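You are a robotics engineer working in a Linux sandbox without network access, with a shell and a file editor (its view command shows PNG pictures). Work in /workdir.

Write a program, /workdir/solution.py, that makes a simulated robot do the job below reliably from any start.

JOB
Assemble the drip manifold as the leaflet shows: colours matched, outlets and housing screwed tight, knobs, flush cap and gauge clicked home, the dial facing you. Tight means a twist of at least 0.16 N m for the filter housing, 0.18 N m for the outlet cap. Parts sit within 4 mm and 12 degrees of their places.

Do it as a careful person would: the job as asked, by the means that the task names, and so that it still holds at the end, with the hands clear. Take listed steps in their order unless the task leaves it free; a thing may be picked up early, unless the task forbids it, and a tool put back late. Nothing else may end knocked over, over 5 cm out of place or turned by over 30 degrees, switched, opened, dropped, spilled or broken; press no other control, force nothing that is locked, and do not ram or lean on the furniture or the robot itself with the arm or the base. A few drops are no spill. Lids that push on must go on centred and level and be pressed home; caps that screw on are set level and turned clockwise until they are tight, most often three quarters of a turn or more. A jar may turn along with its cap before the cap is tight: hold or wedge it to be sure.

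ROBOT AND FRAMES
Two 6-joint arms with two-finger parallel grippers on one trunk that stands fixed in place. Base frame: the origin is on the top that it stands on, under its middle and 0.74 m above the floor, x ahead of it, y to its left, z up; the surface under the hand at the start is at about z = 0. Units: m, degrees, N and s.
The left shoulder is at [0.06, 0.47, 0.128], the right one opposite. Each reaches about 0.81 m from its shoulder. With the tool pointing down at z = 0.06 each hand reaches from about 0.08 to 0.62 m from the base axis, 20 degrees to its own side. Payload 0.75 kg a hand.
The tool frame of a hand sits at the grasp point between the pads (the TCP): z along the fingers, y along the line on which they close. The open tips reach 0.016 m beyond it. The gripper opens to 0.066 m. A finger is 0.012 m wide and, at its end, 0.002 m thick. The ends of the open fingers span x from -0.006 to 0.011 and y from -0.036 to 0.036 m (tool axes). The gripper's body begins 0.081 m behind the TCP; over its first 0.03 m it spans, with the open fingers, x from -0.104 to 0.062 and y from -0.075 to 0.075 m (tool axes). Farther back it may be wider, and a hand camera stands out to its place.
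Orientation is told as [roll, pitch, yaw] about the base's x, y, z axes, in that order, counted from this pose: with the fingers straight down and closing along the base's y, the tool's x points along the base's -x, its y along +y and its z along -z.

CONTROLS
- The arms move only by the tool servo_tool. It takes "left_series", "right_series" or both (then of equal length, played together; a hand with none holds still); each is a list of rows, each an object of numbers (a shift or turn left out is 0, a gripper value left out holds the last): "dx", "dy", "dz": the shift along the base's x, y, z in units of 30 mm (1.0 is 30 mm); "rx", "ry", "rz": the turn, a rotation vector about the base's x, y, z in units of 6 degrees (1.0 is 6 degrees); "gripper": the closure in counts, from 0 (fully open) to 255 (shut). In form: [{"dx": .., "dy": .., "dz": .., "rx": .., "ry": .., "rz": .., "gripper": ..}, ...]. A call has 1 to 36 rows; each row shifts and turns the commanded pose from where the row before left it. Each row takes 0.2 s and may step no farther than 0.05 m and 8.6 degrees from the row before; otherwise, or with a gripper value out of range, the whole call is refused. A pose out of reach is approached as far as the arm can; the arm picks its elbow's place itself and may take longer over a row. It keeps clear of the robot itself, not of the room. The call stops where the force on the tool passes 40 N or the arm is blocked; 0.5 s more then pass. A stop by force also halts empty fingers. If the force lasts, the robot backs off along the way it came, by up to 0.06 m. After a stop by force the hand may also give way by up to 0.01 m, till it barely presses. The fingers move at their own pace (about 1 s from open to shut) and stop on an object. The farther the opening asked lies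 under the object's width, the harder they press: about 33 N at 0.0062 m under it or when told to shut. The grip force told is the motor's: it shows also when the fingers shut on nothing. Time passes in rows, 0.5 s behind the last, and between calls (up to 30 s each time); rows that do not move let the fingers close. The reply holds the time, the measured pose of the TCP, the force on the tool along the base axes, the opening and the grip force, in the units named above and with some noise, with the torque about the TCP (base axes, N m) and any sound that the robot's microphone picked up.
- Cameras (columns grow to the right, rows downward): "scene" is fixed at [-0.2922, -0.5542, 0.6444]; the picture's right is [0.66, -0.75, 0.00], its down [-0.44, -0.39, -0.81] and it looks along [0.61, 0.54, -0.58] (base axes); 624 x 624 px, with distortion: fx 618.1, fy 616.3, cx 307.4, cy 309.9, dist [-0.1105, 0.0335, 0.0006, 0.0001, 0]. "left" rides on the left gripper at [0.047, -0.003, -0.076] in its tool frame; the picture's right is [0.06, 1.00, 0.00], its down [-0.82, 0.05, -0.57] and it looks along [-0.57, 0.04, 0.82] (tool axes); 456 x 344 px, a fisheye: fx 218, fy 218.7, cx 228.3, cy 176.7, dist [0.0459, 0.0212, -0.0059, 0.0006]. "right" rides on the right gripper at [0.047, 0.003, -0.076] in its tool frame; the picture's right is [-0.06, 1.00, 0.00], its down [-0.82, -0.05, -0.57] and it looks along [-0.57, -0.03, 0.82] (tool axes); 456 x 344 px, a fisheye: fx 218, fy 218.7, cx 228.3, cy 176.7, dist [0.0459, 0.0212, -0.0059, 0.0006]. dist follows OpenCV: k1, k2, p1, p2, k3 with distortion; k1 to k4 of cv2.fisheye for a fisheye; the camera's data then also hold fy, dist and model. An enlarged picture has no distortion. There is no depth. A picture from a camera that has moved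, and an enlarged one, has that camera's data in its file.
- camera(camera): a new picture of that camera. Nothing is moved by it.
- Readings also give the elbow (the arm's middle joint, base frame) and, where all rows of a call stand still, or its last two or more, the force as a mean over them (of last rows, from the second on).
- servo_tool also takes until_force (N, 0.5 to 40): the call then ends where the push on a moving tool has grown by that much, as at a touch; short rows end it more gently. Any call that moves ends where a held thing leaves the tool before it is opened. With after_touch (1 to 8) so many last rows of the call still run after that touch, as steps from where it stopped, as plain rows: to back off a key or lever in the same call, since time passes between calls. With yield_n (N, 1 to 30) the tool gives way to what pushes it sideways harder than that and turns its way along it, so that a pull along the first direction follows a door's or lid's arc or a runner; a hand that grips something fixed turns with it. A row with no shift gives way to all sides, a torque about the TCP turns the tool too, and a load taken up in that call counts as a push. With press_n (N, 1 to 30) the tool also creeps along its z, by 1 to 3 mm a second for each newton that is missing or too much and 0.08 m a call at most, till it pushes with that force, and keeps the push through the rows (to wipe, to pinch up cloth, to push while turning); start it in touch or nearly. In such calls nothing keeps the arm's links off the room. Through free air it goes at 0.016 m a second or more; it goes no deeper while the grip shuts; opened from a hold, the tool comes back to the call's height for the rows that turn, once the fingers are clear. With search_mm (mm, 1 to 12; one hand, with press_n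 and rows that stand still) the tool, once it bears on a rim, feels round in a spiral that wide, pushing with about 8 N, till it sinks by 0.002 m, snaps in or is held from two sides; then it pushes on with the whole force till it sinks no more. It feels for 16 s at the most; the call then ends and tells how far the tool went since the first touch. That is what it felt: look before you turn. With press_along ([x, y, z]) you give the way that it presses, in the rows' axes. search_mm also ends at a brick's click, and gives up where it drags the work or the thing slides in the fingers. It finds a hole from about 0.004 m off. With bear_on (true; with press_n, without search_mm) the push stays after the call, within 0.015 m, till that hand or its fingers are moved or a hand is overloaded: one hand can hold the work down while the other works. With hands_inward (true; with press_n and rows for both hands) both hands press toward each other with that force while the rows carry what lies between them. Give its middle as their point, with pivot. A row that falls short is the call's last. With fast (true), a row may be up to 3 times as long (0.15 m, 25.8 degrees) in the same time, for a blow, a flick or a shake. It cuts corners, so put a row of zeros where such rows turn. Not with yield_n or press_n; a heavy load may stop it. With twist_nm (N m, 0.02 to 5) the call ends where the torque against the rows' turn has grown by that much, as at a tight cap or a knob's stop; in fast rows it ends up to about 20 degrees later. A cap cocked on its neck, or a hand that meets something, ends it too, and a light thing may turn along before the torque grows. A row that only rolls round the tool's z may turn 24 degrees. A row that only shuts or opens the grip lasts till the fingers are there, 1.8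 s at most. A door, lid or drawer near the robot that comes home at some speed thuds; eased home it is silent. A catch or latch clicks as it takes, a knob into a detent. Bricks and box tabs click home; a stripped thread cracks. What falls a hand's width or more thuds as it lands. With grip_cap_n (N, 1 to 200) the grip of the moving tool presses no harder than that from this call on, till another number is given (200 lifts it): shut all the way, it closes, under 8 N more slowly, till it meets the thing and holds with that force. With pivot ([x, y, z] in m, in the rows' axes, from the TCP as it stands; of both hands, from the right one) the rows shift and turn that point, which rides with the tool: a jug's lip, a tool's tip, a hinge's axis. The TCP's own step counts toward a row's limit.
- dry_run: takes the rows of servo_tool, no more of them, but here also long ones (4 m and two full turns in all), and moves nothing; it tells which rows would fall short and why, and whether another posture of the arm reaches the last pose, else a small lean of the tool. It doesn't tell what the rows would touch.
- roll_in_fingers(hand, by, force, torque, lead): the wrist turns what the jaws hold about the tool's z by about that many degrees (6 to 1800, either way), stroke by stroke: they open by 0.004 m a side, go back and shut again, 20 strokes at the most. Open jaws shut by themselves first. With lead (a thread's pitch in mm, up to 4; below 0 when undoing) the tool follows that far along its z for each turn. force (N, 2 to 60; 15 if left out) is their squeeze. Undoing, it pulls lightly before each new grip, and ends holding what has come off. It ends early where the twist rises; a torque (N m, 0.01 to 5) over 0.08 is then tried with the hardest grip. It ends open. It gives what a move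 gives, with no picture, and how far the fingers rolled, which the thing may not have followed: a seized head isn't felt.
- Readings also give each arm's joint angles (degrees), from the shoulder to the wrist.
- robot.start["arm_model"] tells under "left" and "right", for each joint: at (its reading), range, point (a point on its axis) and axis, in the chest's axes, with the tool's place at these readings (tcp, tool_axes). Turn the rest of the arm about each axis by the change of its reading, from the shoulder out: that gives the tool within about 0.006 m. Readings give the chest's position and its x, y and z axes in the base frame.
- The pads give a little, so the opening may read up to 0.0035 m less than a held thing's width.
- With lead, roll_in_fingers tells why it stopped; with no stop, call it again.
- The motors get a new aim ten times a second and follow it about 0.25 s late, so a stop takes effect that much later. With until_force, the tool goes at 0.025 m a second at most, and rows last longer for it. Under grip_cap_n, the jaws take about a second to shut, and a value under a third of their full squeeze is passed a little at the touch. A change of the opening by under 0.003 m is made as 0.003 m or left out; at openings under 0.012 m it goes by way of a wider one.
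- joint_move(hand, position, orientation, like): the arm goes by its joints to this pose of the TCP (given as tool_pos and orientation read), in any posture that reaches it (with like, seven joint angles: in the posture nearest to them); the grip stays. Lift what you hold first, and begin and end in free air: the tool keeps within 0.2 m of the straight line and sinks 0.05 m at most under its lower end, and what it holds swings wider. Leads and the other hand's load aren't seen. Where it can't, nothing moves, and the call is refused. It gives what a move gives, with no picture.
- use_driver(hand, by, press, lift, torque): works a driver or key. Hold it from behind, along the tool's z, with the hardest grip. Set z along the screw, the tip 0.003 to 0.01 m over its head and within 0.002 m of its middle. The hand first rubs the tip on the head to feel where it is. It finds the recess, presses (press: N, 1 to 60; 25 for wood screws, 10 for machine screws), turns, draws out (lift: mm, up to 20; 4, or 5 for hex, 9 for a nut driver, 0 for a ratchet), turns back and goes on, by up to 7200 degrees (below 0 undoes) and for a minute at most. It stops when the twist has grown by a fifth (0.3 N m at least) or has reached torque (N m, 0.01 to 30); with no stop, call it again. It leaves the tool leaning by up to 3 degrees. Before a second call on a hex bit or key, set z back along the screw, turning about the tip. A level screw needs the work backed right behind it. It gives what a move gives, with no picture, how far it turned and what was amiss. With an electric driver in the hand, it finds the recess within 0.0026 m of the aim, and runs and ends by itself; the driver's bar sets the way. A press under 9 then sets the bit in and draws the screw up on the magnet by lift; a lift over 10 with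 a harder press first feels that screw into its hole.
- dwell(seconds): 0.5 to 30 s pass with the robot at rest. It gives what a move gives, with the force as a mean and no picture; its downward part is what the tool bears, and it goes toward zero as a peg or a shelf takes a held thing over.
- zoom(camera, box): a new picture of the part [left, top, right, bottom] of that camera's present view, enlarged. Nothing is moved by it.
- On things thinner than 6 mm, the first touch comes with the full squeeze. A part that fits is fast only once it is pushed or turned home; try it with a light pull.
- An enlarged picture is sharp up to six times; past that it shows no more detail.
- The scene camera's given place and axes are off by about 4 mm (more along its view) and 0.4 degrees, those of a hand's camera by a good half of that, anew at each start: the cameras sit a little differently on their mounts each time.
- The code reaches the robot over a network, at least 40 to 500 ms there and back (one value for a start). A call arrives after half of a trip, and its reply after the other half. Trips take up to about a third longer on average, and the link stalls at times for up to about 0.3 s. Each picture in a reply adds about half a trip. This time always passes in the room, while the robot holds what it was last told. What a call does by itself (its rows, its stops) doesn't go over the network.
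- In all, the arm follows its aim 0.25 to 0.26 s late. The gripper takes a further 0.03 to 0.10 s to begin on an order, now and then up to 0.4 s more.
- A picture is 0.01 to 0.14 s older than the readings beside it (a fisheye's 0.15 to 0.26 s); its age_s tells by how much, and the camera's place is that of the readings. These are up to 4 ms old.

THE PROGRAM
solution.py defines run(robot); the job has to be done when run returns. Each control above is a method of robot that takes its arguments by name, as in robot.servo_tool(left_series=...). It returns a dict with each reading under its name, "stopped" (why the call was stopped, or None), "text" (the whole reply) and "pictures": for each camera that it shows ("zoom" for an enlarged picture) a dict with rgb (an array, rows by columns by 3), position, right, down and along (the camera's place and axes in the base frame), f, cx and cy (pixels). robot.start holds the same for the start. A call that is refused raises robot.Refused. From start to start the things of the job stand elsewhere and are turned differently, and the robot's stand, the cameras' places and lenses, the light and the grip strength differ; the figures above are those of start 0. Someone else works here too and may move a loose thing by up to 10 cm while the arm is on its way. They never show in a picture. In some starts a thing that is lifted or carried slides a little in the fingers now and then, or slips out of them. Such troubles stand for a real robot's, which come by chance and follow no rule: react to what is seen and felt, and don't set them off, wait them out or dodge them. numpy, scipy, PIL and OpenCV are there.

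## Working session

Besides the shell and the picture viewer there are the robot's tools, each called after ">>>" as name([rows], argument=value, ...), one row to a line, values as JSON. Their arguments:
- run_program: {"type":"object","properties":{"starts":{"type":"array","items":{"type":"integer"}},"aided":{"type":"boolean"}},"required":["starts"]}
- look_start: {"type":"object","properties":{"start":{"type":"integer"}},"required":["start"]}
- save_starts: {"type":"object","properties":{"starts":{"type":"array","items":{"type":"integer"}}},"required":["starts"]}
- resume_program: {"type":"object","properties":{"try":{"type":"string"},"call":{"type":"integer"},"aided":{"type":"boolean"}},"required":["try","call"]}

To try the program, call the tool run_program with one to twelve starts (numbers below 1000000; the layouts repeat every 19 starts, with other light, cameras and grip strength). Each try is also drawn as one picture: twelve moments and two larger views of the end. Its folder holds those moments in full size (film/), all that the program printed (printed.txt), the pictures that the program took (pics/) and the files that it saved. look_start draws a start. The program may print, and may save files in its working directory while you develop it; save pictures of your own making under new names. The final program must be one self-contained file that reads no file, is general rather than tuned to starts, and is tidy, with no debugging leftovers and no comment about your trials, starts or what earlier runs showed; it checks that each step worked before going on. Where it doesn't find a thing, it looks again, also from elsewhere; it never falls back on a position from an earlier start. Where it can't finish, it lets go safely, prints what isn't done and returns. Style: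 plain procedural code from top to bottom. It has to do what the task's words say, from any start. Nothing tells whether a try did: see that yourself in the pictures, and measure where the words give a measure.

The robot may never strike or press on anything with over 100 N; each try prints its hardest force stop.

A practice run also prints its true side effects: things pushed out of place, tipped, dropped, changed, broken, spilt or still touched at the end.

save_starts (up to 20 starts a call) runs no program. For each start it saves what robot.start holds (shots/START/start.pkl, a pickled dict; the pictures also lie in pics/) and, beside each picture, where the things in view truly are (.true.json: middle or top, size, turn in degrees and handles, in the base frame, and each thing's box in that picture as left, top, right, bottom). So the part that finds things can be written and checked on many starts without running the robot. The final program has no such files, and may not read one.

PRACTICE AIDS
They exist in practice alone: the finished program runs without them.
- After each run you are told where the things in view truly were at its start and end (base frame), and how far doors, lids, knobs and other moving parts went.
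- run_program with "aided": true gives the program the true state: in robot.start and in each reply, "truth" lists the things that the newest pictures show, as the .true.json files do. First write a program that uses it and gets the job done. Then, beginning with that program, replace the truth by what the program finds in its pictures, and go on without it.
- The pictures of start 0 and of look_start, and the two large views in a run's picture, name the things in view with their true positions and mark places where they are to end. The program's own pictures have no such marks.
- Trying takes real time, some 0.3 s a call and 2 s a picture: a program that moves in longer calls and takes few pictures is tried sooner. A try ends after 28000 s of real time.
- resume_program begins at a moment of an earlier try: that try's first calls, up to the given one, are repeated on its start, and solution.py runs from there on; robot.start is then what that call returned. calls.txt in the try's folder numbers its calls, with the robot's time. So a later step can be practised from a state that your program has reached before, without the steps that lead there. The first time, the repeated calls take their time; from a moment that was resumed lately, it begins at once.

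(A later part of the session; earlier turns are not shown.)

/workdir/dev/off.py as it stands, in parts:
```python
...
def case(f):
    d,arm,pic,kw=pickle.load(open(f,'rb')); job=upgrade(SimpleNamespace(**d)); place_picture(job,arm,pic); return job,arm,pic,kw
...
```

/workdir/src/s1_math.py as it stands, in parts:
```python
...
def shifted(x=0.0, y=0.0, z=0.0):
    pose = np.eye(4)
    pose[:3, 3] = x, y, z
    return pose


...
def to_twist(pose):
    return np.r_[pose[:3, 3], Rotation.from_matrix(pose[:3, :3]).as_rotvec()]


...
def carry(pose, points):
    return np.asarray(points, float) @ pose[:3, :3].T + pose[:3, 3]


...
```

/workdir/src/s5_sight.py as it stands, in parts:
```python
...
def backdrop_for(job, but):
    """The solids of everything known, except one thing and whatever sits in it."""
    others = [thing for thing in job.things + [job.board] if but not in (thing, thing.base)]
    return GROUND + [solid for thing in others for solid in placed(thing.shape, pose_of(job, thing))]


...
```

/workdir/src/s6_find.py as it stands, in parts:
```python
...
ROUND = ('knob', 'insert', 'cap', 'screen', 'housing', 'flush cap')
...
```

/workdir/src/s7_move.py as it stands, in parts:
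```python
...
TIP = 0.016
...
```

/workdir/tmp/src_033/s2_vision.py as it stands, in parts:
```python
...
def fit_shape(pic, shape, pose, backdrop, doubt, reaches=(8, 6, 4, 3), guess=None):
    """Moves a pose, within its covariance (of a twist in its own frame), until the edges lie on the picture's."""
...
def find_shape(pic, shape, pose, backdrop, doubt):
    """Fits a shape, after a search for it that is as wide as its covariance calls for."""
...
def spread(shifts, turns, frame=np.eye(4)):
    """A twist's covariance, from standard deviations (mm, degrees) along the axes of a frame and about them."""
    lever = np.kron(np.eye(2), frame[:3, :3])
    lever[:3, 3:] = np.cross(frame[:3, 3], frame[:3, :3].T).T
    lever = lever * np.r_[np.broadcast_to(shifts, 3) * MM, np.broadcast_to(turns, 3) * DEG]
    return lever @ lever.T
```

View /workdir/tmp/m.png

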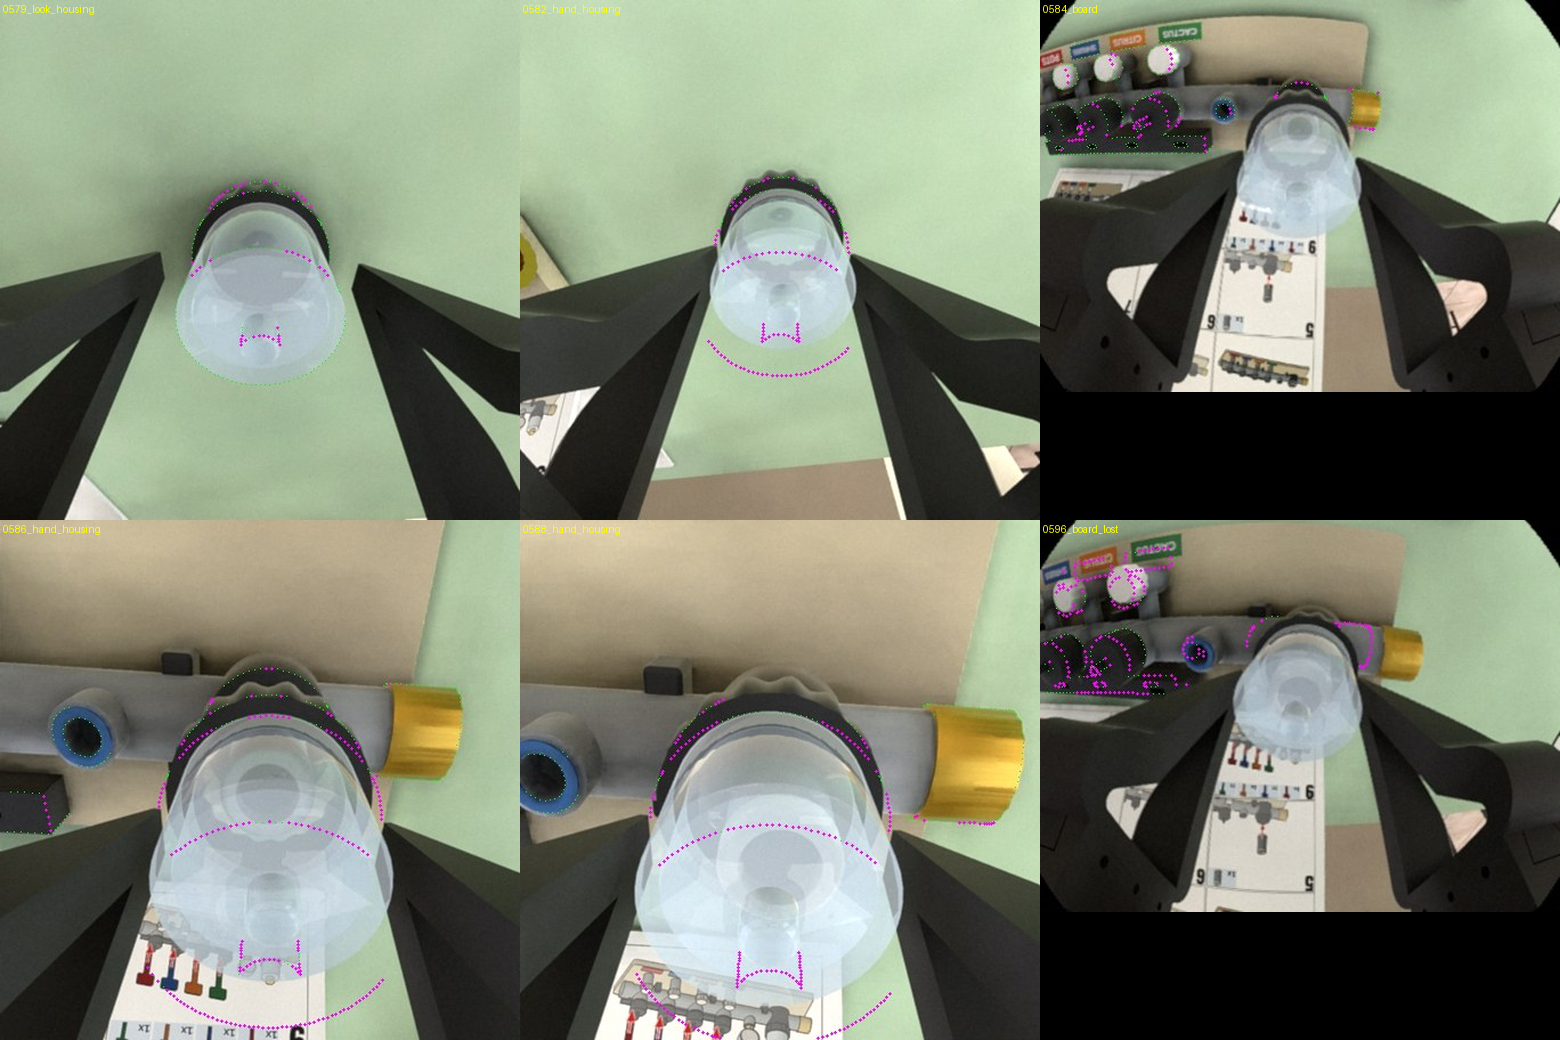

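```bash
cd /workdir; cat src/s2_vision.py; cat dev/off.py dev/hooks.py
```

```text
# ---------------------------------------------------------------- cameras

def project(pic, points):
    """Pixels of points that are given in the camera's frame."""
    points = np.asarray(points, float)
    if pic.get('model') == 'fisheye':
        off_axis = norm(points[..., :2], axis=-1) + 1e-12
        angle = np.arctan2(off_axis, points[..., 2])
        scale = angle * np.polyval([*pic['dist'][::-1], 1], angle ** 2) / off_axis
    else:
        scale = 1 / np.maximum(points[..., 2], 1e-4)
    return points[..., :2] * scale[..., None] * (pic['f'], pic.get('fy', pic['f'])) + (pic['cx'], pic['cy'])


def rays(pic, pixels):
    """Unit rays through pixels, in the camera's frame."""
    flat = (np.asarray(pixels, float) - (pic['cx'], pic['cy'])) / (pic['f'], pic.get('fy', pic['f']))
    if pic.get('model') != 'fisheye':
        return unit(np.concatenate([flat, np.ones_like(flat[..., :1])], -1))
    angle = bent = norm(flat, axis=-1, keepdims=True) + 1e-12
    for _ in range(8):
        angle = bent / np.polyval([*pic['dist'][::-1], 1], angle ** 2)
    return np.concatenate([flat / bent * np.sin(angle), np.cos(angle)], -1)


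def pixels_of(pic, points):
    return project(pic, carry(inv(pic['pose']), points))


def at_height(pic, pixels, z):
    """Where the rays through pixels meet a level plane."""
    eye, along = pic['pose'][:3, 3], rays(pic, pixels) @ pic['pose'][:3, :3].T
    return eye + along * ((z - eye[2]) / np.minimum(along[..., 2:], -1e-3))


def in_view(pic, pixels, margin=4):
    """Which pixels lie in the picture and beside the fingers."""
    height, width = pic['hidden'].shape
    inside = (pixels >= margin).all(-1) & (pixels < (width - margin, height - margin)).all(-1)
    u, v = np.clip(pixels.round().astype(int), 0, (width - 1, height - 1)).T
    return inside & ~pic['hidden'][v, u].T


def softened(pic, stride=1):
    """The picture, blurred for reading it at every so many pixels."""
    if stride not in pic['soft']:
        pic['soft'][stride] = cv2.GaussianBlur(pic['rgb'].astype(np.float32), (0, 0), 0.8 * stride)
    return pic['soft'][stride]


def colours_at(pic, pixels, stride=1):
    u, v = np.moveaxis(pixels.astype(np.float32), -1, 0)
    return cv2.remap(softened(pic, stride), u, v, cv2.INTER_LINEAR, borderMode=cv2.BORDER_REPLICATE)


def contrast(step, mean):
    """A step of colour as one of brightness and two of hue. Shadows hardly change the hue, so it counts for more."""
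    return step / (mean + 20) @ np.array([[1 / 3, 2.1, -1.2], [1 / 3, -2.1, -1.2], [1 / 3, 0, 2.4]], np.float32)


def along_step(found, wanted):
    """How much of a contrast is the wanted one. A slight step of brightness may be reversed by a shadow."""
    parts = found * unit(wanted)
    reversible = (abs(wanted[..., 0]) < 0.5) & (parts[..., 0] < 0)
    return parts.sum(-1) - 1.7 * parts[..., 0] * reversible


# ---------------------------------------------------------------- shapes and their edges

# A solid is the unit cylinder or the unit cube, mapped by its frame. Edges to be matched: t(op), b(ottom), s(ides).
Solid = namedtuple('Solid', 'round frame colour edges')


def rod(colour, radius, z0, z1, edges='', x=0, y=0):
    frame = shifted(x * MM, y * MM, (z0 + z1) / 2 * MM) @ np.diag([radius * MM, radius * MM, (z1 - z0) / 2 * MM, 1])
    return Solid(True, frame, np.array(colour, float), edges)


def box(colour, x0, x1, y0, y1, z0, z1, edges=''):
    low, high = np.array([x0, y0, z0]) * MM, np.array([x1, y1, z1]) * MM
    return Solid(False, shifted(*(low + high) / 2) @ np.diag([*(high - low) / 2, 1]), np.array(colour, float), edges)


def placed(shape, pose):
    return [solid._replace(frame=pose @ solid.frame) for solid in shape]


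def cast(solids, along, up):
    """Depth, shaded colour and number of the solid that each ray from the origin meets."""
    depth, colour, which = np.full(len(along), 9.0), np.zeros((len(along), 3)), np.full(len(along), -1)
    for number, solid in enumerate(solids):
        middle = solid.frame[:3, 3]
        beyond = middle @ middle - (solid.frame[:3, :3] ** 2).sum()
        near = np.flatnonzero(along @ middle > np.sqrt(beyond)) if beyond > 0 else np.arange(len(along))
        if not len(near):
            continue
        back = inv(solid.frame)
        eye, ray = back[:3, 3], along[near] @ back[:3, :3].T + 1e-12
        enter, leave = (-np.sign(ray) - eye) / ray, (np.sign(ray) - eye) / ray
        if solid.round:
            a, b = (ray[:, :2] ** 2).sum(1), ray[:, :2] @ eye[:2]
            square = b * b - a * (eye[:2] @ eye[:2] - 1)
            root = np.sqrt(np.maximum(square, 0))
            enter[:, 0] = enter[:, 1] = np.where(square > 0, (-b - root) / a, 9)
            leave[:, 0] = leave[:, 1] = (root - b) / a
        face, far = enter.argmax(1), enter.max(1)
        hit = (far < leave.min(1)) & (far > 0) & (far < depth[near])
        near, far, ray, face = near[hit], far[hit], ray[hit], face[hit]
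        normal = -np.sign(ray) * np.eye(3)[face]
        if solid.round:
            normal[face < 2, :2] = (eye + ray * far[:, None])[face < 2, :2]
        depth[near], which[near] = far, number
        colour[near] = solid.colour * (0.72 + 0.28 * unit(normal @ back[:3, :3]) @ up)[:, None]
    return depth, colour, which


def outline(solid, per_radian):
    """Points along a solid's edges as seen from the origin, and the edges' directions, on the unit solid."""
    counts = norm(solid.frame[:3, :3], axis=0) * per_radian / max(norm(solid.frame[:3, 3]), 0.05)
    points, tangents, lines = [np.zeros((0, 3))], [np.zeros((0, 3))], []
    for z, name in ((1, 't'), (-1, 'b')):
        if name in solid.edges and solid.round:
            around = np.linspace(0, 2 * np.pi, int(np.clip(6.3 * counts[0], 10, 160)), endpoint=False)
            points.append(np.c_[np.cos(around), np.sin(around), np.full(len(around), z)])
            tangents.append(np.c_[-np.sin(around), np.cos(around), 0 * around])
        elif name in solid.edges:
            lines += [((0, -1, z), 0), ((0, 1, z), 0), ((-1, 0, z), 1), ((1, 0, z), 1)]
    if 's' in solid.edges and solid.round:
        eye = inv(solid.frame)[:2, 3]
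        if norm(eye) > 1.2:
            sides = heading(eye) + np.arccos(1 / norm(eye)) * np.array([-1, 1])
            lines += [((np.cos(side), np.sin(side), 0), 2) for side in sides]
    elif 's' in solid.edges:
        lines += [((x, y, 0), 2) for x in (-1, 1) for y in (-1, 1)]
    for middle, axis in lines:
        count = int(np.clip(2 * counts[axis], 2, 120))
        tangents.append(np.tile(np.eye(3)[axis], (count, 1)))
        points.append(middle + tangents[-1] * ((np.arange(count)[:, None] + 0.5) / count * 2 - 1))
    return np.vstack(points), np.vstack(tangents)


def normals_of(pic, points, tangents):
    along = unit(project(pic, points + 1e-4 * unit(tangents)) - project(pic, points))
    return np.c_[-along[:, 1], along[:, 0]]


def visible_edges(pic, shape, pose, backdrop, spacing=4):
    """The edges that the picture should show: points in the shape's frame, normals in the picture, colour steps."""
    to_camera = inv(pic['pose'])
    solids = placed(shape, to_camera @ pose)
    outlines = [outline(solid, pic['f'] / spacing) for solid in solids]
    owner = np.concatenate([np.full(len(points), number) for number, (points, _) in enumerate(outlines)])
    points = np.vstack([carry(solid.frame, points) for solid, (points, _) in zip(solids, outlines)])
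    tangents = np.vstack([tangents @ solid.frame[:3, :3].T for solid, (_, tangents) in zip(solids, outlines)])
    keep = (points[:, 2] > 0.02) & in_view(pic, project(pic, points))
    points, tangents, owner = points[keep], tangents[keep], owner[keep]
    pixels, normals = project(pic, points), normals_of(pic, points, tangents)
    beside = rays(pic, np.vstack([pixels + normals * off for off in (0.7, -0.7, 2.2, -2.2)]))
    depth, colour, which = cast(solids + placed(backdrop, to_camera), beside, to_camera[:3, 2])
    depth, colour, which = depth.reshape(4, -1), colour.reshape(4, -1, 3), which.reshape(4, -1)
    steps = contrast(colour[0] - colour[1], colour[:2].mean(0))
    keep = (which[:2] == owner).any(0) & (which[:2] == which[2:]).all(0) & (which >= 0).all(0)
    keep &= (depth[:2].min(0) > norm(points, axis=1) * (1 - 14 / pic['f']) - MM) & (norm(steps, axis=1) > 0.12)
    return Record(points=carry(inv(to_camera @ pose), points[keep]), normals=normals[keep], steps=steps[keep])


def seek_edges(pic, pixels, edges, reach):
    """How far along its normal each edge is found, and how clearly."""
    stride = int(np.ceil(reach / 8))
    offsets = np.arange(-np.ceil(reach / stride) - 2, np.ceil(reach / stride) + 3) * stride
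    grid = pixels[:, None] + edges.normals[:, None] * offsets[:, None]
    sideways = edges.normals[:, None, ::-1] * (1.2, -1.2) * stride
    profile = sum(colours_at(pic, grid + side * sideways, stride) for side in (-1, 0, 1)) / 3
    slope = contrast(profile[:, 2:] - profile[:, :-2], profile[:, 1:-1])
    clarity = along_step(slope, edges.steps[:, None])
    rise = clarity * (profile[:, 1:-1].mean(2) + 20)
    clarity = clarity * np.clip(clarity / (norm(slope, axis=2) + 1e-6), 0, 1) ** 2
    peak = (rise[:, 1:-1] >= rise[:, 2:]) & (rise[:, 1:-1] > rise[:, :-2])
    clarity = np.where(peak, np.minimum(clarity[:, 1:-1], 0.6 * norm(edges.steps, axis=1)[:, None]), 0)
    rows, best = np.arange(len(pixels)), (clarity * np.exp(-0.7 * (offsets[2:-2] / reach) ** 2)).argmax(1)
    before, top, after = rise[rows, best], rise[rows, best + 1], rise[rows, best + 2]
    between = np.clip(0.5 * (before - after) / np.minimum(before - 2 * top + after, -1e-6), -0.5, 0.5)
    return offsets[2:-2][best] + between * stride, np.clip((clarity[rows, best] - 0.025) / 0.1, 0, 1)


def fit_shape(pic, shape, pose, backdrop, doubt, reaches=(8, 6, 4, 3), guess=None):
    """Moves a pose, within its covariance (of a twist in its own frame), until the edges lie on the picture's."""
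    twist = np.zeros(6) if guess is None else to_twist(inv(pose) @ guess)
    prior, to_camera = inv(doubt), inv(pic['pose'])
    for turn, reach in enumerate(reaches):
        if turn % 2 == 0:
            edges = visible_edges(pic, shape, pose @ from_twist(twist), backdrop)
        if len(edges.points) < 10:
            return Record(pose=pose, twist=np.zeros(6), doubt=doubt, match=0.0, count=0, middle=np.zeros(3))
        pixels = pixels_of(pic, carry(pose @ from_twist(twist), edges.points))
        offsets, clarity = seek_edges(pic, pixels, edges, reach)
        found = pixels + edges.normals * offsets[:, None]
        for width in reach * np.array([1, 0.6, 0.4, 0.3]):
            frame = to_camera @ pose @ from_twist(twist)
            points = carry(frame, edges.points)
            pixels = project(pic, points)
            miss = ((found - pixels) * edges.normals).sum(1)
            slopes = np.stack([((project(pic, points + 1e-5 * axis) - pixels) * edges.normals).sum(1) / 1e-5
                               for axis in frame[:3, :3].T], 1)
            slopes = np.c_[slopes, np.cross(edges.points, slopes)]
            weights = clarity / (1 + (miss / width) ** 2) ** 2 / 4
            knowledge = slopes.T @ (slopes * weights[:, None]) + prior
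            step = np.linalg.solve(knowledge, slopes.T @ (weights * miss) - prior @ twist)
            twist = to_twist(from_twist(twist) @ from_twist(step))
    matched = (clarity > 0.05) & (abs(miss) < max(1.5, 0.4 * reach))
    DEV.overlay(pic, pixels, matched)  #D
    return Record(pose=pose @ from_twist(twist), twist=twist, doubt=inv(knowledge), match=matched.mean(),
                           count=int(matched.sum()), middle=edges.points.mean(0))


def best_shift(pic, shape, pose, backdrop, reach, stride=2):
    """The shift in the picture, up to reach pixels, at which a shape's edges match best, and how well they do."""
    edges = visible_edges(pic, shape, pose, backdrop, 2 * stride)
    if len(edges.points) < 10:
        return np.zeros(2), 0.0
    image = softened(pic, stride)
    slopes = np.dstack([contrast(cv2.Sobel(image, -1, *order), image) for order in ((1, 0), (0, 1))]) * (stride / 4)
    count = int(reach / stride)
    span = count * stride
    slopes = np.pad(slopes, ((span, span), (span, span), (0, 0)))
    pixels = pixels_of(pic, carry(pose, edges.points)).round().astype(int)
    some = np.linspace(0, len(pixels) - 1, min(len(pixels), 250)).astype(int)
    score = 0
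    for (u, v), normal, step in zip(pixels[some], edges.normals[some], edges.steps[some]):
        window = slopes[v:v + 2 * span + 1:stride, u:u + 2 * span + 1:stride]
        rise = along_step(window[..., :3] * normal[0] + window[..., 3:] * normal[1], step)
        score = score + np.clip(rise, 0, 0.25) * (rise ** 2 / (np.einsum('ijk,ijk->ij', window, window) + 1e-9)) ** 2
    row, column = np.unravel_index(score.argmax(), score.shape)
    return (np.array([column, row]) - count) * stride, score.max() / len(some)


def find_shape(pic, shape, pose, backdrop, doubt):
    """Fits a shape, after a search for it that is as wide as its covariance calls for."""
    points = visible_edges(pic, shape, pose, backdrop).points
    guess, reaches = pose, (6, 4, 3, 3)
    if len(points) >= 10:
        lever = np.c_[np.eye(3), np.cross(np.eye(3), points.mean(0)).T]
        distance = norm(carry(pose, points.mean(0)) - pic['pose'][:3, 3])
        blur = np.sqrt(np.trace(lever @ doubt @ lever.T) / 2) * pic['f'] / distance
        if blur > 2.5:
            shift, _ = best_shift(pic, shape, pose, backdrop, min(4 * blur, 90), 2 if blur < 14 else 3)
            pixel = pixels_of(pic, carry(pose, points)).mean(0)
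            guess = pic['pose'] @ aligning(rays(pic, pixel), rays(pic, pixel + shift)) @ inv(pic['pose']) @ pose
            reaches = (12, 8, 6, 5, 4, 3)
    return fit_shape(pic, shape, pose, backdrop, doubt, reaches, guess)


def spread(shifts, turns, frame=np.eye(4)):
    """A twist's covariance, from standard deviations (mm, degrees) along the axes of a frame and about them."""
    lever = np.kron(np.eye(2), frame[:3, :3])
    lever[:3, 3:] = np.cross(frame[:3, 3], frame[:3, :3].T).T
    lever = lever * np.r_[np.broadcast_to(shifts, 3) * MM, np.broadcast_to(turns, 3) * DEG]
    return lever @ lever.T

import sys; sys.path.insert(0,'/workdir'); sys.path.insert(0,'/workdir/dev')
import pickle, json, glob, time, os
from solution import *
DEV.Solid=Solid; DEV.Record=Record; from types import SimpleNamespace
np.set_printoptions(precision=2,suppress=True,linewidth=220)
def truth(s):
    T={}
    for f in glob.glob(f'/workdir/shots/{s%19}/pics/*.true.json'):
        for t in json.load(open(f))['things']: T[(t['name'],tuple(t['centre']))]=t
    return list(T.values())
class Fake:
    def camera(s,camera): return {'pictures':{camera:s.pic}}
def newjob(start):
    job=SimpleNamespace(robot=Fake(),reply=start,arms=[new_arm(start,h) for h in HANDS],errors=np.zeros(45),things=[])
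    job.doubt=np.diag(np.r_[.02,.02,.05,ARM_DOUBT,ARM_DOUBT]**2); job.manifold=manifold_shape(list(COLOURS)); return job
def trueboard(s):
    m=[t for t in truth(s) if t['name']=='drip manifold'][0]
    return shifted(*m['centre'])@turned(z=(m['yaw']+90)*DEG)@shifted(.012,.022,-.039)
def mont(ims,cols,out):
    h=max(i.shape[0] for i in ims); w=max(i.shape[1] for i in ims); M=np.zeros((h*((len(ims)+cols-1)//cols),w*cols,3),np.uint8)
    for k,i in enumerate(ims): M[k//cols*h:k//cols*h+i.shape[0],k%cols*w:k%cols*w+i.shape[1]]=i
    cv2.imwrite(out,M[...,::-1])
def edge_of_mask(im,pic):
    e=cv2.morphologyEx(pic['hidden'].astype(np.uint8),cv2.MORPH_GRADIENT,np.ones((2,2),np.uint8))>0; im[e]=(255,255,0); return im
def case(f):
    d,arm,pic,kw=pickle.load(open(f,'rb')); job=upgrade(SimpleNamespace(**d)); place_picture(job,arm,pic); return job,arm,pic,kw
def verbose(): DEV.log=lambda *a: print(*[np.round(x,2) if isinstance(x,(float,np.ndarray)) else x for x in a])
def sortim(sorts):
    pal=np.array(list(PALETTE.values())+[(0,0,0),(255,0,255)],float); pal[SORTS.index('white')]=(200,200,200)
    return np.clip(pal[sorts]*1.3,0,255).astype(np.uint8)
import pickle, numpy as np, cv2, time, os
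def mk(*a): return DEV.Solid(*a)
def mr(): return DEV.Record()
class P(pickle.Pickler):
    def reducer_override(s,o): return (mk,tuple(o)) if type(o).__name__=='Solid' else (mr,(),vars(o)) if type(o).__name__=='Record' else NotImplemented
class Dev:
    n=0; on=False; last=None; ims=[]; f=None; rob=None; k=0
    def log(s,*a):
        if not s.on: return
        if s.f is None: s.f=open('dev.txt','w')
        t=[(np.array2string(np.asarray(x,float),precision=2,suppress_small=True,max_line_width=300) if isinstance(x,(np.ndarray,list)) and np.asarray(x).dtype.kind in 'fi' else f'{x:.2f}' if isinstance(x,float) else str(x)) for x in a]
        s.f.write(f'#{s.calls()} '+' '.join(t)+'\n'); s.f.flush()
    def things(s,job): s.log('things',' '.join(f"{t.colour or ''} {t.kind}{t.pose[:2,3].round(2)}/{np.degrees(np.arccos(np.clip(t.pose[2,2],-1,1))):.0f}/{t.trust:.2f}" for t in job.things if not t.base))
    def state(s,job,arm,tag,*a):
        r=job.reply; h=arm.hand; s.log(tag,*a,'t',r['clock'],'F',np.array(r.get(h+'_mean force',r[h+'_ft_force'])),'T',np.array(r[h+'_wrist_torque']),'open',r[h+'_opening']*1e3,r[h+'_grip_force'])
    def calls(s): return s.n
    def overlay(s,pic,uv,good): pic['_ov']=(uv,good)
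    def keep(s,pic): pic.setdefault('_ovs',[]).append(pic.pop('_ov',(np.zeros((0,2)),np.zeros(0,bool))))
    def draw(s,pic):
        if '_ov' in pic: s.keep(pic)
        im=np.clip(pic['rgb'].astype(np.float32)*1.25,0,255).astype(np.uint8)
        for uv,good in pic.get('_ovs',[]):
            for p,g in zip(uv,good):
                if abs(p).max()<2000: cv2.circle(im,(int(round(p[0])),int(round(p[1]))),0 if g else 1,(0,255,0) if g else (255,0,255),-1)
        return im
    def show(s,pic,tag):
        if not s.on: return
        os.makedirs('ov',exist_ok=True); s.k+=1
        cv2.imwrite(f'ov/{pic.get("_n",0):04d}_{tag.replace(" ","_")}.jpg',s.draw(pic)[...,::-1],[1,88])
    def case(s,job,arm,pic,tag,**kw):
        if not s.on: return
        d={k:v for k,v in vars(job).items() if k!='robot'}; p={k:v for k,v in pic.items() if k not in('rays','sorts','_ovs','_ov','hidden')}; p['soft']={}
        os.makedirs('cases',exist_ok=True); f=open(f'cases/{pic.get("_n",0):04d}_{tag.replace(" ","_")}.pkl','wb'); P(f).dump((d,arm,p,kw)); f.close()
    def checkpoint(s,job,tag):
        if not s.on: return
        d={k:v for k,v in vars(job).items() if k!='robot'}
        os.makedirs('cp',exist_ok=True); f=open(f'cp/{s.n}.pkl','wb'); P(f).dump(d); f.close(); s.log('CHECKPOINT',tag,'t',round(time.time()-s.t0),'cpu',round(time.process_time()))
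DEV=Dev(); DEV.t0=time.time()
class Rec:
    def __init__(s,robot,n=0):
        s.r=robot; s.start=robot.start; s.Refused=robot.Refused; s.f=open('log.pkl','wb'); DEV.n=n; DEV.on=True; s._w('start',{},robot.start)
    def _w(s,n,kw,r):
        r=dict(r)
        if 'pictures' in r: r['pictures']={c:{k:(v if k!='rgb' else None) for k,v in p.items()} for c,p in r['pictures'].items()}
        r.pop('scene',0); r.pop('left',0); r.pop('right',0); r.pop('zoom',0)
        pickle.dump((n,kw,r),s.f); s.f.flush()
    def __getattr__(s,n):
        fn=getattr(s.r,n)
        def g(**kw):
            try: r=fn(**kw)
            except s.Refused as e:
                DEV.log('REFUSED',n,e); raise
            DEV.n+=1; s._w(n,kw,r)
            for p in r.get('pictures',{}).values(): p['_n']=DEV.n
            return r
        return g
```

```bash
cd /workdir; cat > dev/t40.py <<'E'
from off import *
import re, collections
fs=sorted(glob.glob('/workdir/runs/03[3-6]_*/cases/*_hand_*.pkl'))
print(len(fs))
st=collections.defaultdict(list)
for f in fs:
    job,arm,pic,kw=case(f); thing=arm.held
    pic['soft']={}
    doubt=spread((2,0.7,2),(0.3,0.3 if thing.kind in ROUND else 2,0.3),inv(thing.pose)@shifted(z=TIP))
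    bd=backdrop_for(job,thing)
    fit=find_shape(pic,thing.shape,pic['tool']@thing.pose,bd,doubt)
    st[thing.kind].append(fit.match)
    if fit.match<0.45:
        best=[]
        for dx,dz in product((-.012,-.006,0,.006,.012),(-.012,-.006,0,.006,.012,.018)):
            g=fit_shape(pic,thing.shape,pic['tool']@shifted(dx,0,dz)@thing.pose,bd,doubt,(12,8,6,4,3))
            d=to_twist(inv(pic['tool'])@g.pose@inv(thing.pose))
            best.append((round(g.match,2),g.count,(carry(inv(pic['tool'])@g.pose,(0,0,0))-thing.pose[:3,3]).__mul__(1e3).round(1).tolist()))
        best.sort(reverse=True)
        print(f.split('/')[-3],f.split('/')[-1],round(fit.match,2),fit.count,best[:2],flush=True)
for k,v in st.items(): print(k,len(v),np.percentile(v,[0,5,25,50,75]))
E
cd dev; timeout 570 python t40.py
```

```text
922
033_start22 0134_hand_knob.pkl 0.45 40 [(np.float64(0.46), 41, [-0.0, -0.1, -0.5]), (np.float64(0.44), 40, [-1.4, -0.2, 1.5])]
033_start22 0743_hand_gauge.pkl 0.44 49 [(np.float64(0.5), 57, [-0.2, 2.1, -12.0]), (np.float64(0.46), 52, [-0.4, 2.1, -9.2])]
033_start25 0055_hand_knob.pkl 0.42 34 [(np.float64(0.4), 27, [-4.4, 0.7, -12.0]), (np.float64(0.38), 33, [-6.2, 0.9, 0.0])]
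033_start25 0059_hand_knob.pkl 0.29 18 [(np.float64(0.39), 24, [-6.2, 0.8, -0.2]), (np.float64(0.39), 23, [-4.3, 0.6, -5.2])]
033_start25 0070_hand_knob.pkl 0.33 17 [(np.float64(0.39), 16, [-11.6, 0.4, 18.5]), (np.float64(0.35), 19, [-12.3, 0.3, 5.8])]
033_start25 0302_hand_knob.pkl 0.45 40 [(np.float64(0.41), 37, [1.4, 0.3, -1.1]), (np.float64(0.4), 36, [-0.9, 0.2, 2.0])]
033_start28 0213_hand_knob.pkl 0.44 41 [(np.float64(0.43), 40, [2.2, 0.1, -0.7]), (np.float64(0.4), 38, [4.3, 0.2, -3.9])]
033_start28 0217_hand_knob.pkl 0.44 28 [(np.float64(0.52), 32, [2.8, 0.2, -3.2]), (np.float64(0.5), 34, [8.2, 0.1, -10.6])]
033_start28 0269_hand_knob.pkl 0.44 43 [(np.float64(0.44), 42, [1.0, -0.0, -1.1]), (np.float64(0.42), 41, [3.1, 0.1, -4.0])]
033_start29 0789_hand_gauge.pkl 0.15 8 [(np.float64(0.3), 30, [-13.1, -0.1, 16.2]), (np.float64(0.29), 22, [-8.3, 0.2, 9.4])]
033_start29 0798_hand_gauge.pkl 0.37 17 [(np.float64(0.41), 22, [-2.7, 0.0, 4.1]), (np.float64(0.38), 21, [-4.9, -0.1, 6.2])]
033_start29 0824_hand_gauge.pkl 0.31 20 [(np.float64(0.37), 22, [4.7, -0.0, -6.9]), (np.float64(0.37), 20, [9.6, -0.1, -13.8])]
033_start30 0226_hand_knob.pkl 0.43 42 [(np.float64(0.48), 47, [-1.2, -0.5, 1.3]), (np.float64(0.45), 43, [-0.0, -0.3, -0.4])]
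033_start31 0054_hand_knob.pkl 0.39 37 [(np.float64(0.43), 40, [1.0, 0.9, 0.1]), (np.float64(0.41), 39, [2.2, 1.1, -1.7])]
033_start31 0151_hand_knob.pkl 0.44 39 [(np.float64(0.49), 42, [1.6, 1.3, -2.1]), (np.float64(0.47), 42, [-0.3, 1.0, 0.6])]
033_start31 0173_hand_knob.pkl 0.42 41 [(np.float64(0.49), 45, [1.4, 1.1, -1.3]), (np.float64(0.44), 42, [0.2, 1.0, 0.3])]
033_start31 0597_hand_housing.pkl 0.28 50 [(np.float64(0.39), 84, [0.0, -0.2, 0.1]), (np.float64(0.38), 81, [-0.0, -0.2, 0.5])]
033_start31 0730_hand_gauge.pkl 0.08 4 [(np.float64(0.32), 29, [-13.5, -0.0, 16.2]), (np.float64(0.31), 22, [-8.6, 0.0, 9.5])]
033_start31 0734_hand_gauge.pkl 0.34 23 [(np.float64(0.35), 26, [-5.9, -0.0, 6.0]), (np.float64(0.34), 23, [-0.9, -0.1, -0.8])]
033_start31 0836_hand_marker.pkl 0.3 25 [(np.float64(0.49), 30, [-15.0, 4.1, 6.1]), (np.float64(0.43), 27, [-14.3, 4.0, 12.1])]
033_start32 0155_hand_knob.pkl 0.45 42 [(np.float64(0.45), 42, [1.8, -0.4, -0.1]), (np.float64(0.41), 39, [3.9, -0.4, -3.1])]
033_start32 0794_hand_gauge.pkl 0.31 21 [(np.float64(0.36), 19, [9.7, 0.0, -13.8]), (np.float64(0.35), 21, [4.8, 0.1, -7.1])]
036_start33 0114_hand_knob.pkl 0.41 39 [(np.float64(0.36), 35, [0.9, 0.8, -1.1]), (np.float64(0.35), 33, [-0.7, 0.8, 1.3])]
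036_start33 0136_hand_knob.pkl 0.45 41 [(np.float64(0.46), 42, [0.0, 1.0, -0.7]), (np.float64(0.43), 40, [1.6, 1.1, -2.9])]
036_start33 0732_hand_gauge.pkl 0.36 26 [(np.float64(0.4), 29, [2.4, -0.2, -3.9]), (np.float64(0.4), 27, [4.3, -0.0, -7.3])]
036_start34 0788_hand_gauge.pkl 0.16 8 [(np.float64(0.33), 24, [-8.5, -0.3, 9.7]), (np.float64(0.32), 31, [-13.4, 0.0, 16.3])]
036_start34 0792_hand_gauge.pkl 0.32 21 [(np.float64(0.37), 21, [6.7, 0.0, -11.5]), (np.float64(0.35), 22, [3.6, 0.0, -7.8])]
036_start35 0131_hand_knob.pkl 0.43 41 [(np.float64(0.45), 44, [2.1, -0.4, -2.5]), (np.float64(0.44), 43, [-0.7, -0.6, 1.4])]
036_start36 0109_hand_knob.pkl 0.44 39 [(np.float64(0.47), 46, [-1.5, -0.1, 2.3]), (np.float64(0.43), 38, [-0.0, 0.3, 0.2])]
036_start36 0716_hand_gauge.pkl 0.17 9 [(np.float64(0.34), 26, [-8.5, -0.1, 9.3]), (np.float64(0.34), 16, [-1.3, -0.1, -7.1])]
036_start36 0720_hand_gauge.pkl 0.36 23 [(np.float64(0.4), 22, [7.1, -0.0, -11.1]), (np.float64(0.39), 23, [2.2, -0.0, -4.4])]
036_start38 0582_hand_housing.pkl 0.3 43 [(np.float64(0.61), 83, [-0.9, 0.0, 15.6]), (np.float64(0.6), 82, [0.3, 0.0, 13.8])]
036_start38 0586_hand_housing.pkl 0.23 53 [(np.float64(0.57), 129, [-0.6, -0.1, 15.1]), (np.float64(0.56), 126, [-0.5, -0.1, 14.9])]
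036_start38 0588_hand_housing.pkl 0.25 51 [(np.float64(0.54), 122, [-0.5, 0.5, 14.7]), (np.float64(0.53), 121, [-0.5, 0.4, 14.6])]
036_start39 0088_hand_knob.pkl 0.44 44 [(np.float64(0.53), 53, [-1.7, 0.3, 1.0]), (np.float64(0.51), 52, [-2.3, 0.2, 1.8])]
036_start39 0677_hand_gauge.pkl 0.12 6 [(np.float64(0.43), 10, [-6.7, -0.0, -6.6]), (np.float64(0.38), 6, [-1.2, 0.0, -13.1])]
036_start39 0681_hand_gauge.pkl 0.35 22 [(np.float64(0.44), 23, [7.9, -0.1, -10.5]), (np.float64(0.4), 21, [9.9, -0.0, -13.6])]
036_start40 0127_hand_knob.pkl 0.36 32 [(np.float64(0.4), 36, [-0.6, 0.3, 1.6]), (np.float64(0.38), 35, [0.6, 0.2, -0.3])]
036_start40 0691_hand_gauge.pkl 0.41 28 [(np.float64(0.43), 27, [4.6, 0.2, -7.1]), (np.float64(0.43), 26, [9.6, -0.1, -13.7])]
036_start42 0110_hand_knob.pkl 0.44 42 [(np.float64(0.5), 48, [1.7, 0.6, -2.8]), (np.float64(0.45), 44, [-0.6, 0.3, 0.4])]
036_start42 0754_hand_gauge.pkl 0.25 16 [(np.float64(0.28), 19, [-0.1, -0.0, 6.0]), (np.float64(0.27), 15, [12.9, -0.0, -11.3])]
036_start43 0067_hand_knob.pkl 0.44 43 [(np.float64(0.45), 43, [-0.1, 0.1, 1.7]), (np.float64(0.4), 40, [-1.7, 0.4, 4.0])]
036_start43 0748_hand_gauge.pkl 0.34 22 [(np.float64(0.41), 25, [4.8, -0.0, -6.9]), (np.float64(0.4), 23, [7.7, -0.1, -10.6])]
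036_start43 0890_hand_marker.pkl 0.4 60 [(np.float64(0.76), 59, [-12.5, 0.2, -12.3]), (np.float64(0.61), 48, [-14.4, 0.2, -6.3])]
036_start43 0904_hand_marker.pkl 0.38 29 [(np.float64(0.69), 29, [-16.2, -0.8, -6.9]), (np.float64(0.62), 28, [-14.7, -0.7, -12.1])]
036_start44 0661_hand_gauge.pkl 0.38 24 [(np.float64(0.42), 22, [10.5, -0.0, -13.2]), (np.float64(0.4), 27, [-2.7, 0.1, 3.8])]
036_start44 0768_hand_marker.pkl 0.29 27 [(np.float64(0.51), 42, [-9.2, -0.1, 1.6]), (np.float64(0.45), 40, [-6.0, -0.1, -0.7])]
knob 179 [0.29 0.44 0.49 0.56 0.61]
insert 206 [0.47 0.56 0.64 0.69 0.74]
cap 167 [0.46 0.51 0.65 0.72 0.77]
screen 53 [0.65 0.67 0.72 0.79 0.82]
housing 77 [0.23 0.43 0.6  0.69 0.76]
flush cap 29 [0.67 0.69 0.84 0.9  0.94]
gauge 76 [0.08 0.17 0.52 0.81 0.87]
marker 135 [0.29 0.52 0.76 0.87 0.93]
```

```bash
cd /workdir; cat > dev/t41.py <<'E'
import re,glob,collections,sys,numpy as np
st=collections.defaultdict(list); scr=collections.Counter(); n=collections.Counter()
for f in sorted(glob.glob('/workdir/runs/%s_*/dev.txt'%(sys.argv[1] if len(sys.argv)>1 else '03[36]'))):
    kind=None; L=open(f).read().split('\n'); seq=[]
    def flush():
        if kind and (sum(s[0]=='s' for s in seq)>=2 or any(s[0]=='S' for s in seq) or not any(s[0]=='k' for s in seq)): print(f.split('/')[-2],at,kind,' '.join(a+b for a,b in seq))
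    for l in L:
        m=re.match(r'#(\d+) CHECKPOINT over (.*) t \d',l)
        if m: flush(); kind=m.group(2); at=m.group(1); seq=[]; n[kind]+=1
        m=re.match(r'#\d+ (dip|scribbled|searched|sunk|line up) \[(.*?)\]',l)
        if m:
            v=[float(x) for x in m.group(2).split()]
            seq.append(({'dip':'d','scribbled':'s','searched':'S','sunk':'k','line up':'L'}[m.group(1)],'%.0f'%v[2]))
            if m.group(1)=='sunk': st[kind].append(v[2])
            if m.group(1)=='scribbled': scr[kind]+=1
    flush()
for k,v in st.items(): print(k,n[k],len(v),'scribbles',scr[k],np.percentile(v,[0,10,50,90,100]).round(1))
E
python dev/t41.py
```

```text
033_start22 719 gauge L3 L4 d14 s14 s14 s13 d12 L9 L4 d13 d13 s13 s12 s12 S10 d10 L11 L5 d13 d13 s13 s12 s4 k4 k6
033_start22 802 marker L2 L4 d23 d23 s17 d15 s8 k5
033_start25 57 knob L6 L3 L4 d9 d9 s9 s8 s7 L7 L7 L4 d7 d3 k3 k-0 k-0 k0 k0 k-0 k0 k-0 k-0
033_start28 505 cap L7 d18 d17 s10 d9 d9 s5 k5
033_start29 236 insert L-0 L1 d15 d14 s7 d7 s3 k0
033_start29 330 cap L3 L6 d18 d17 s10 d10 s6 k6
033_start29 792 gauge L54 L55 L55 L57 L56 L59
033_start31 380 cap L6 L5 L5 d17 d16 s9 d9 s5 k5
033_start31 595 housing L8 L2 d12 s12 s6 k6
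033_start31 838 marker L3 L2 d27 s27 s26 s26 L1 L6 d25 d25 s25 s25 s24 S22 d22 L2 d22 d22 s15 d12 d7 k2 k5 k5
033_start32 203 knob L10 d10 d9 d9 s9 s9 s1 k1
033_start32 324 cap L9 d20 d17 d16 s10 d10 s6 k6
033_start32 430 cap L6 L4 d19 d19 s17 s9 d8 d8 s5 k5
033_start32 880 marker L1 L18 L12 d30 d26 s26 s19 d16 d12 d8 k3
033_start32 909 marker L11 L6 d23 d23 s23 s22 s14 d11 d4 k-1
036_start34 323 cap L7 L3 L5 d17 d16 s9 d9 s5 k5
036_start34 869 marker L5 L8 L4 d24 d24 s20 d16 d12 s4 k2
036_start35 253 cap L4 L5 d19 d19 s10 d9 s6 k6
036_start35 347 cap L1 L4 d18 d18 s10 d10 s5 k5
036_start35 500 cap L5 L4 d18 d16 s10 d9 s5 k5
036_start36 153 insert L8 L4 d14 d8 d6 s6 s6 s6 L9 L6 d15 d15 s6 d6 d6 s6 s6 S6 d7 L1 L8 d14 d11 d8 d6 s5 k5
036_start36 239 insert L1 L5 L4 L3 d16 s13 d13 s11 d11 s5 k1
036_start36 384 cap L2 L8 L4 d17 d16 s10 d9 s5 k5
036_start36 643 housing L6 L4 L9 L5 L4 d12 d12 s12 s6 k5
036_start36 779 marker L1 L5 d26 s22 d18 d18 s10 k5
036_start36 830 marker L9 L5 d22 d22 s21 s21 s21 d20 L6 L4 d21 d21 s21 d21 s20 s20 S17 d17 L9 L5 d21 d20 d20 s20 s20 s20 S19 d19
036_start37 370 cap L4 L6 d19 d18 s10 d10 s6 k6
036_start38 487 cap L5 d18 d16 s9 d9 s5 k5
036_start38 583 housing L4 L15 L8 d19 s19 s18 s16
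036_start39 281 cap L1 L9 L4 d18 d17 s10 d10 s6 k6
036_start39 678 gauge L3 d12 d6 k6 d9 s9 s9 s8
036_start39 745 marker L-1 L4 d23 d23 s23 s23 s23 L4 L4 d23 d23 s17 d14 d8 k3
036_start40 440 cap L3 L3 L3 L6 d16 d16 s15 d15 s6 k6
036_start40 688 gauge L5 L6 d13 d9 d4 k4 d9 s9 s9 s9
036_start42 352 cap L5 L5 d18 d17 s9 d9 s6 k6
036_start42 751 gauge L6 L4 d13 d13 s6 k6 d7 s7 s7 s7
036_start43 863 marker L5 L6 d24 d24 s23 s23 s22 L10 L2 d23 d23 s22 s22 s22 S20 d20 L7 d22 d21 d21 s21 s21 s21 S20 d20
036_start44 320 cap L7 d18 d18 s12 d9 d9 s5 k5
036_start44 405 cap L4 L4 d17 d16 s10 d9 s4 k4
036_start44 658 gauge L6 d13 d9 d5 k5 d8 s8 s8 s8
036_start44 699 marker L8 d23 d23 d22 s22 s21 s13 d12 d7 k2
036_start44 727 marker L-3 L4 d22 d22 s22 s21 s21 L0 L5 d23 d23 s23 s23 s22 S18 d18 L-1 d21 d19 s19 s19 s18 d18 S12 d12
036_start44 851 marker L8 L5 d30 s29 s29 s28 L6 L5 d29 s19 d15 d11 d6 k5
036_start50 254 cap L6 L2 d17 d17 s9 d9 s5 k5
036_start50 664 flush cap L0 L5 L9 L-1 d8 s7 d6 s1 k1
036_start50 707 gauge L8 d15 d15 s10 d7 d3 k3 d7 s7 s7 s7
knob 86 94 scribbles 57 [-0.4  0.   1.3  3.9  4.8]
insert 80 80 scribbles 44 [-2.  -0.3  1.1  3.4  5.2]
cap 77 78 scribbles 79 [0.1 4.7 5.5 7.  7.9]
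screen 18 18 scribbles 6 [0.  0.3 1.  2.  2.4]
housing 15 14 scribbles 9 [5.4 5.7 5.9 6.5 6.8]
flush cap 14 14 scribbles 10 [-1.1 -0.9  0.2  2.8  3.7]
gauge 14 23 scribbles 29 [-0.4  1.7  4.   5.9  6.3]
marker 53 55 scribbles 85 [-1.   1.6  4.9  8.8  9.7]
```

```bash
cd /workdir; awk -F'[# ]' '$2>=820 && $2<=905' runs/036_start36/dev.txt | grep -v things | cut -c1-170; ls runs/036_start36/ov | awk '$1>="0820" && $1<="0905"' | tr '\n' ' '
```

```text
#822 look 0.63 likeness 0.74 1.00
#822 miss [  1.5   0.5 -57.3] [ 0.04 -0.81  0.54]
#824 look 0.63 likeness 0.73 1.00
#824 miss [2.91 0.44 4.3 ] [-0.09 -0.38 -1.24]
#826 look 0.68 likeness 0.76 1.00
#826 miss [-0.55 -0.64 -0.77] [-0.3  -0.44  1.16]
#827 shut t 1761.80 F [-0.74 -0.33  5.  ] T [ 0.12 -0.17  0.02] open 3.00 32.90
#829 in hand [-0.7   0.47 -0.11  0.34 -0.9  -1.07] match 0.61 30
#830 CHECKPOINT over marker t 3400 cpu 72
#831 board right match 0.74 136 surprise 0.56 move [ 0.38 -0.15 -0.17] [-0.01 -0.04 -0.02]
#833 board right match 0.55 144 surprise 1.49 move [-0.51  0.07  0.35] [-0.07  0.03 -0.05]
#833 in hand [-2.04 -0.04 -0.72  0.5  -2.79 -1.09] match 0.81 69
#833 line up [1.86 2.75 9.47]
#834 line up [-0.62  0.47  4.75]
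#835 dip [-1.53 -0.01 22.19] aim 21.80 t 1775.80 F [-9.5 -6.4  1.3] T [ 0.18 -0.16  0.02] open 2.80 32.30
#836 dip [-1.59  0.1  22.09] aim 17.80 t 1777.00 F [-8.9 -7.   3.5] T [ 0.05 -0.05  0.02] open 2.80 33.20
#837 scribbled [-1.49  1.1  21.29] t 1784.40 F [3.1 1.9 9.7] T [-0.16  0.26  0.  ] open 2.80 33.10
#838 scribbled [-2.03  1.52 21.1 ] t 1791.80 F [-1.3 -0.8  6.2] T [-0.08  0.2   0.  ] open 2.80 33.20
#839 scribbled [-2.53  1.85 20.7 ] t 1799.10 F [-5.1 -4.   5.3] T [-0.01  0.1   0.  ] open 3.00 33.10
#840 dip [-0.73  1.57 20.49] aim 13.80 t 1800.30 F [-12.8  -8.3   5.4] T [ 0.03 -0.31  0.01] open 2.80 33.50
#843 board right match 0.72 120 surprise 0.39 move [ 0.43 -0.14 -0.1 ] [-0.   -0.02 -0.04]
#845 board right match 0.58 141 surprise 1.04 move [-0.29  0.11  0.2 ] [-0.04 -0.01 -0.08]
#845 in hand [-2.39 -0.07 -1.04  0.55 -2.44 -1.1 ] match 0.68 55
#845 line up [-1.86  2.22  6.48]
#846 line up [ 0.55 -0.87  3.99]
#847 dip [-0.18 -1.33 21.32] aim 21.80 t 1811.30 F [2.6 1.6 4.6] T [-0.18  0.24  0.02] open 2.80 32.80
#848 dip [-0.19 -1.3  21.02] aim 17.80 t 1812.50 F [ 4.5  3.1 11.2] T [-0.22  0.34  0.  ] open 2.80 33.40
#849 scribbled [ 0.   -0.   20.52] t 1819.90 F [12.6  9.4 17.3] T [-0.31  0.35 -0.03] open 2.80 33.10
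#850 dip [ 0.11  0.16 20.52] aim 13.80 t 1821.10 F [-2.1 -1.5 11. ] T [-0.06 -0.17 -0.02] open 2.80 33.00
#851 scribbled [-0.92  0.79 20.23] t 1828.50 F [-11.9  -7.4   4.5] T [ 0.26 -0.32  0.03] open 2.80 32.60
#852 scribbled [-1.21  0.67 19.64] t 1835.90 F [-4.1 -1.9  8.6] T [-0.03 -0.17  0.  ] open 2.80 33.10
#853 searched [-0.26  2.18 17.43] t 1853.40 F [ 0.36  1.16 13.99] T [ 0.14  0.33 -0.05] open 3.00 32.70
#854 dip [-0.17  0.64 17.35] aim 11.43 t 1854.80 F [-6.5  2.6 12.7] T [ 0.48 -0.09  0.  ] open 3.00 32.50
#857 board right match 0.75 137 surprise 0.31 move [ 0.37 -0.18 -0.08] [-0.01 -0.02 -0.  ]
#859 board right match 0.56 138 surprise 1.25 move [-0.45  0.19 -0.01] [-0.02 -0.01 -0.03]
#859 in hand [-0.52 -0.06 -3.46 -0.34 -4.05 -1.43] match 0.76 72
#859 line up [-3.41  2.71  9.49]
#860 line up [ 0.13 -0.53  5.29]
#861 dip [-2.41 -1.52 20.76] aim 22.09 t 1865.70 F [1.3 0.8 4.6] T [-0.18  0.11 -0.03] open 3.00 32.90
#862 dip [-2.57 -1.51 20.26] aim 18.09 t 1866.90 F [-8.6 -6.1  3.5] T [ 0.12 -0.02  0.03] open 3.00 32.80
#863 dip [-2.39 -1.47 20.16] aim 14.09 t 1868.00 F [-13.1 -10.2   5.2] T [ 0.24 -0.06  0.04] open 3.00 32.90
#864 scribbled [-2.49  1.22 19.84] t 1875.40 F [-3.4 -1.2 10.7] T [-0.18  0.05 -0.06] open 2.80 32.70
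#865 scribbled [-2.76  1.57 19.75] t 1882.80 F [ 2.1  3.4 12.2] T [-0.16  0.02 -0.03] open 2.80 33.00
#866 scribbled [-3.7   2.55 19.65] t 1890.20 F [ 1.7  3.7 13. ] T [-0.14  0.28  0.02] open 2.80 33.20
#867 searched [-1.03  1.8  19.41] t 1907.20 F [ 0.74  1.06 14.08] T [ 0.05  0.28 -0.07] open 3.20 33.40
#868 dip [-0.45  0.51 19.42] aim 15.41 t 1908.30 F [11.3 13.2 21.6] T [-0.05  0.31 -0.02] open 3.00 33.30
#870 TROUBLE the marker would not go in
#870 CHECKPOINT trouble t 3769 cpu 74
#874 in hand [-3.66 -0.27 -4.02 -0.1  -1.45 -1.39] match 0.98 42
#876 down [-2.64  0.52 -4.78] t 1922.00 F [-1.4 -6.4  3.7] T [0.11 0.07 0.01] open 3.00 32.90
#881 TAKE red marker right [0.22 0.   0.  ] cost 2.09 tilts 0.00 0.00 room 12.00 t 1928.90
#884 look 0.93 likeness 0.72 1.00
#884 miss [ -1.34  -3.98 -57.45] [ 0.75  0.21 -1.8 ]
#886 look 0.85 likeness 0.60 1.00
#886 TROUBLE what was taken for the marker does not look like it
#886 CHECKPOINT trouble t 3803 cpu 74
#902 markers [0.   0.04 0.   0.  ] [0. 1. 0. 0.]
#902 rack [ 390.48 -372.15   -0.29] 31.66 match 0.97
#905 board left match 0.83 293 surprise 0.93 move [ 0.25 -1.75  0.03] [-0.03 -0.   -0.07]
0821_hover_marker.jpg 0822_look_marker.jpg 0824_look_marker.jpg 0826_look_marker.jpg 0829_hand_marker.jpg 0831_board.jpg 0833_hand_marker.jpg 0843_board.jpg 0845_hand_marker.jpg 0857_board.jpg 0859_hand_marker.jpg 0874_hand_marker.jpg 0883_hover_marker.jpg 0884_look_marker.jpg 0886_look_marker.jpg 0902_markers.jpg 
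```

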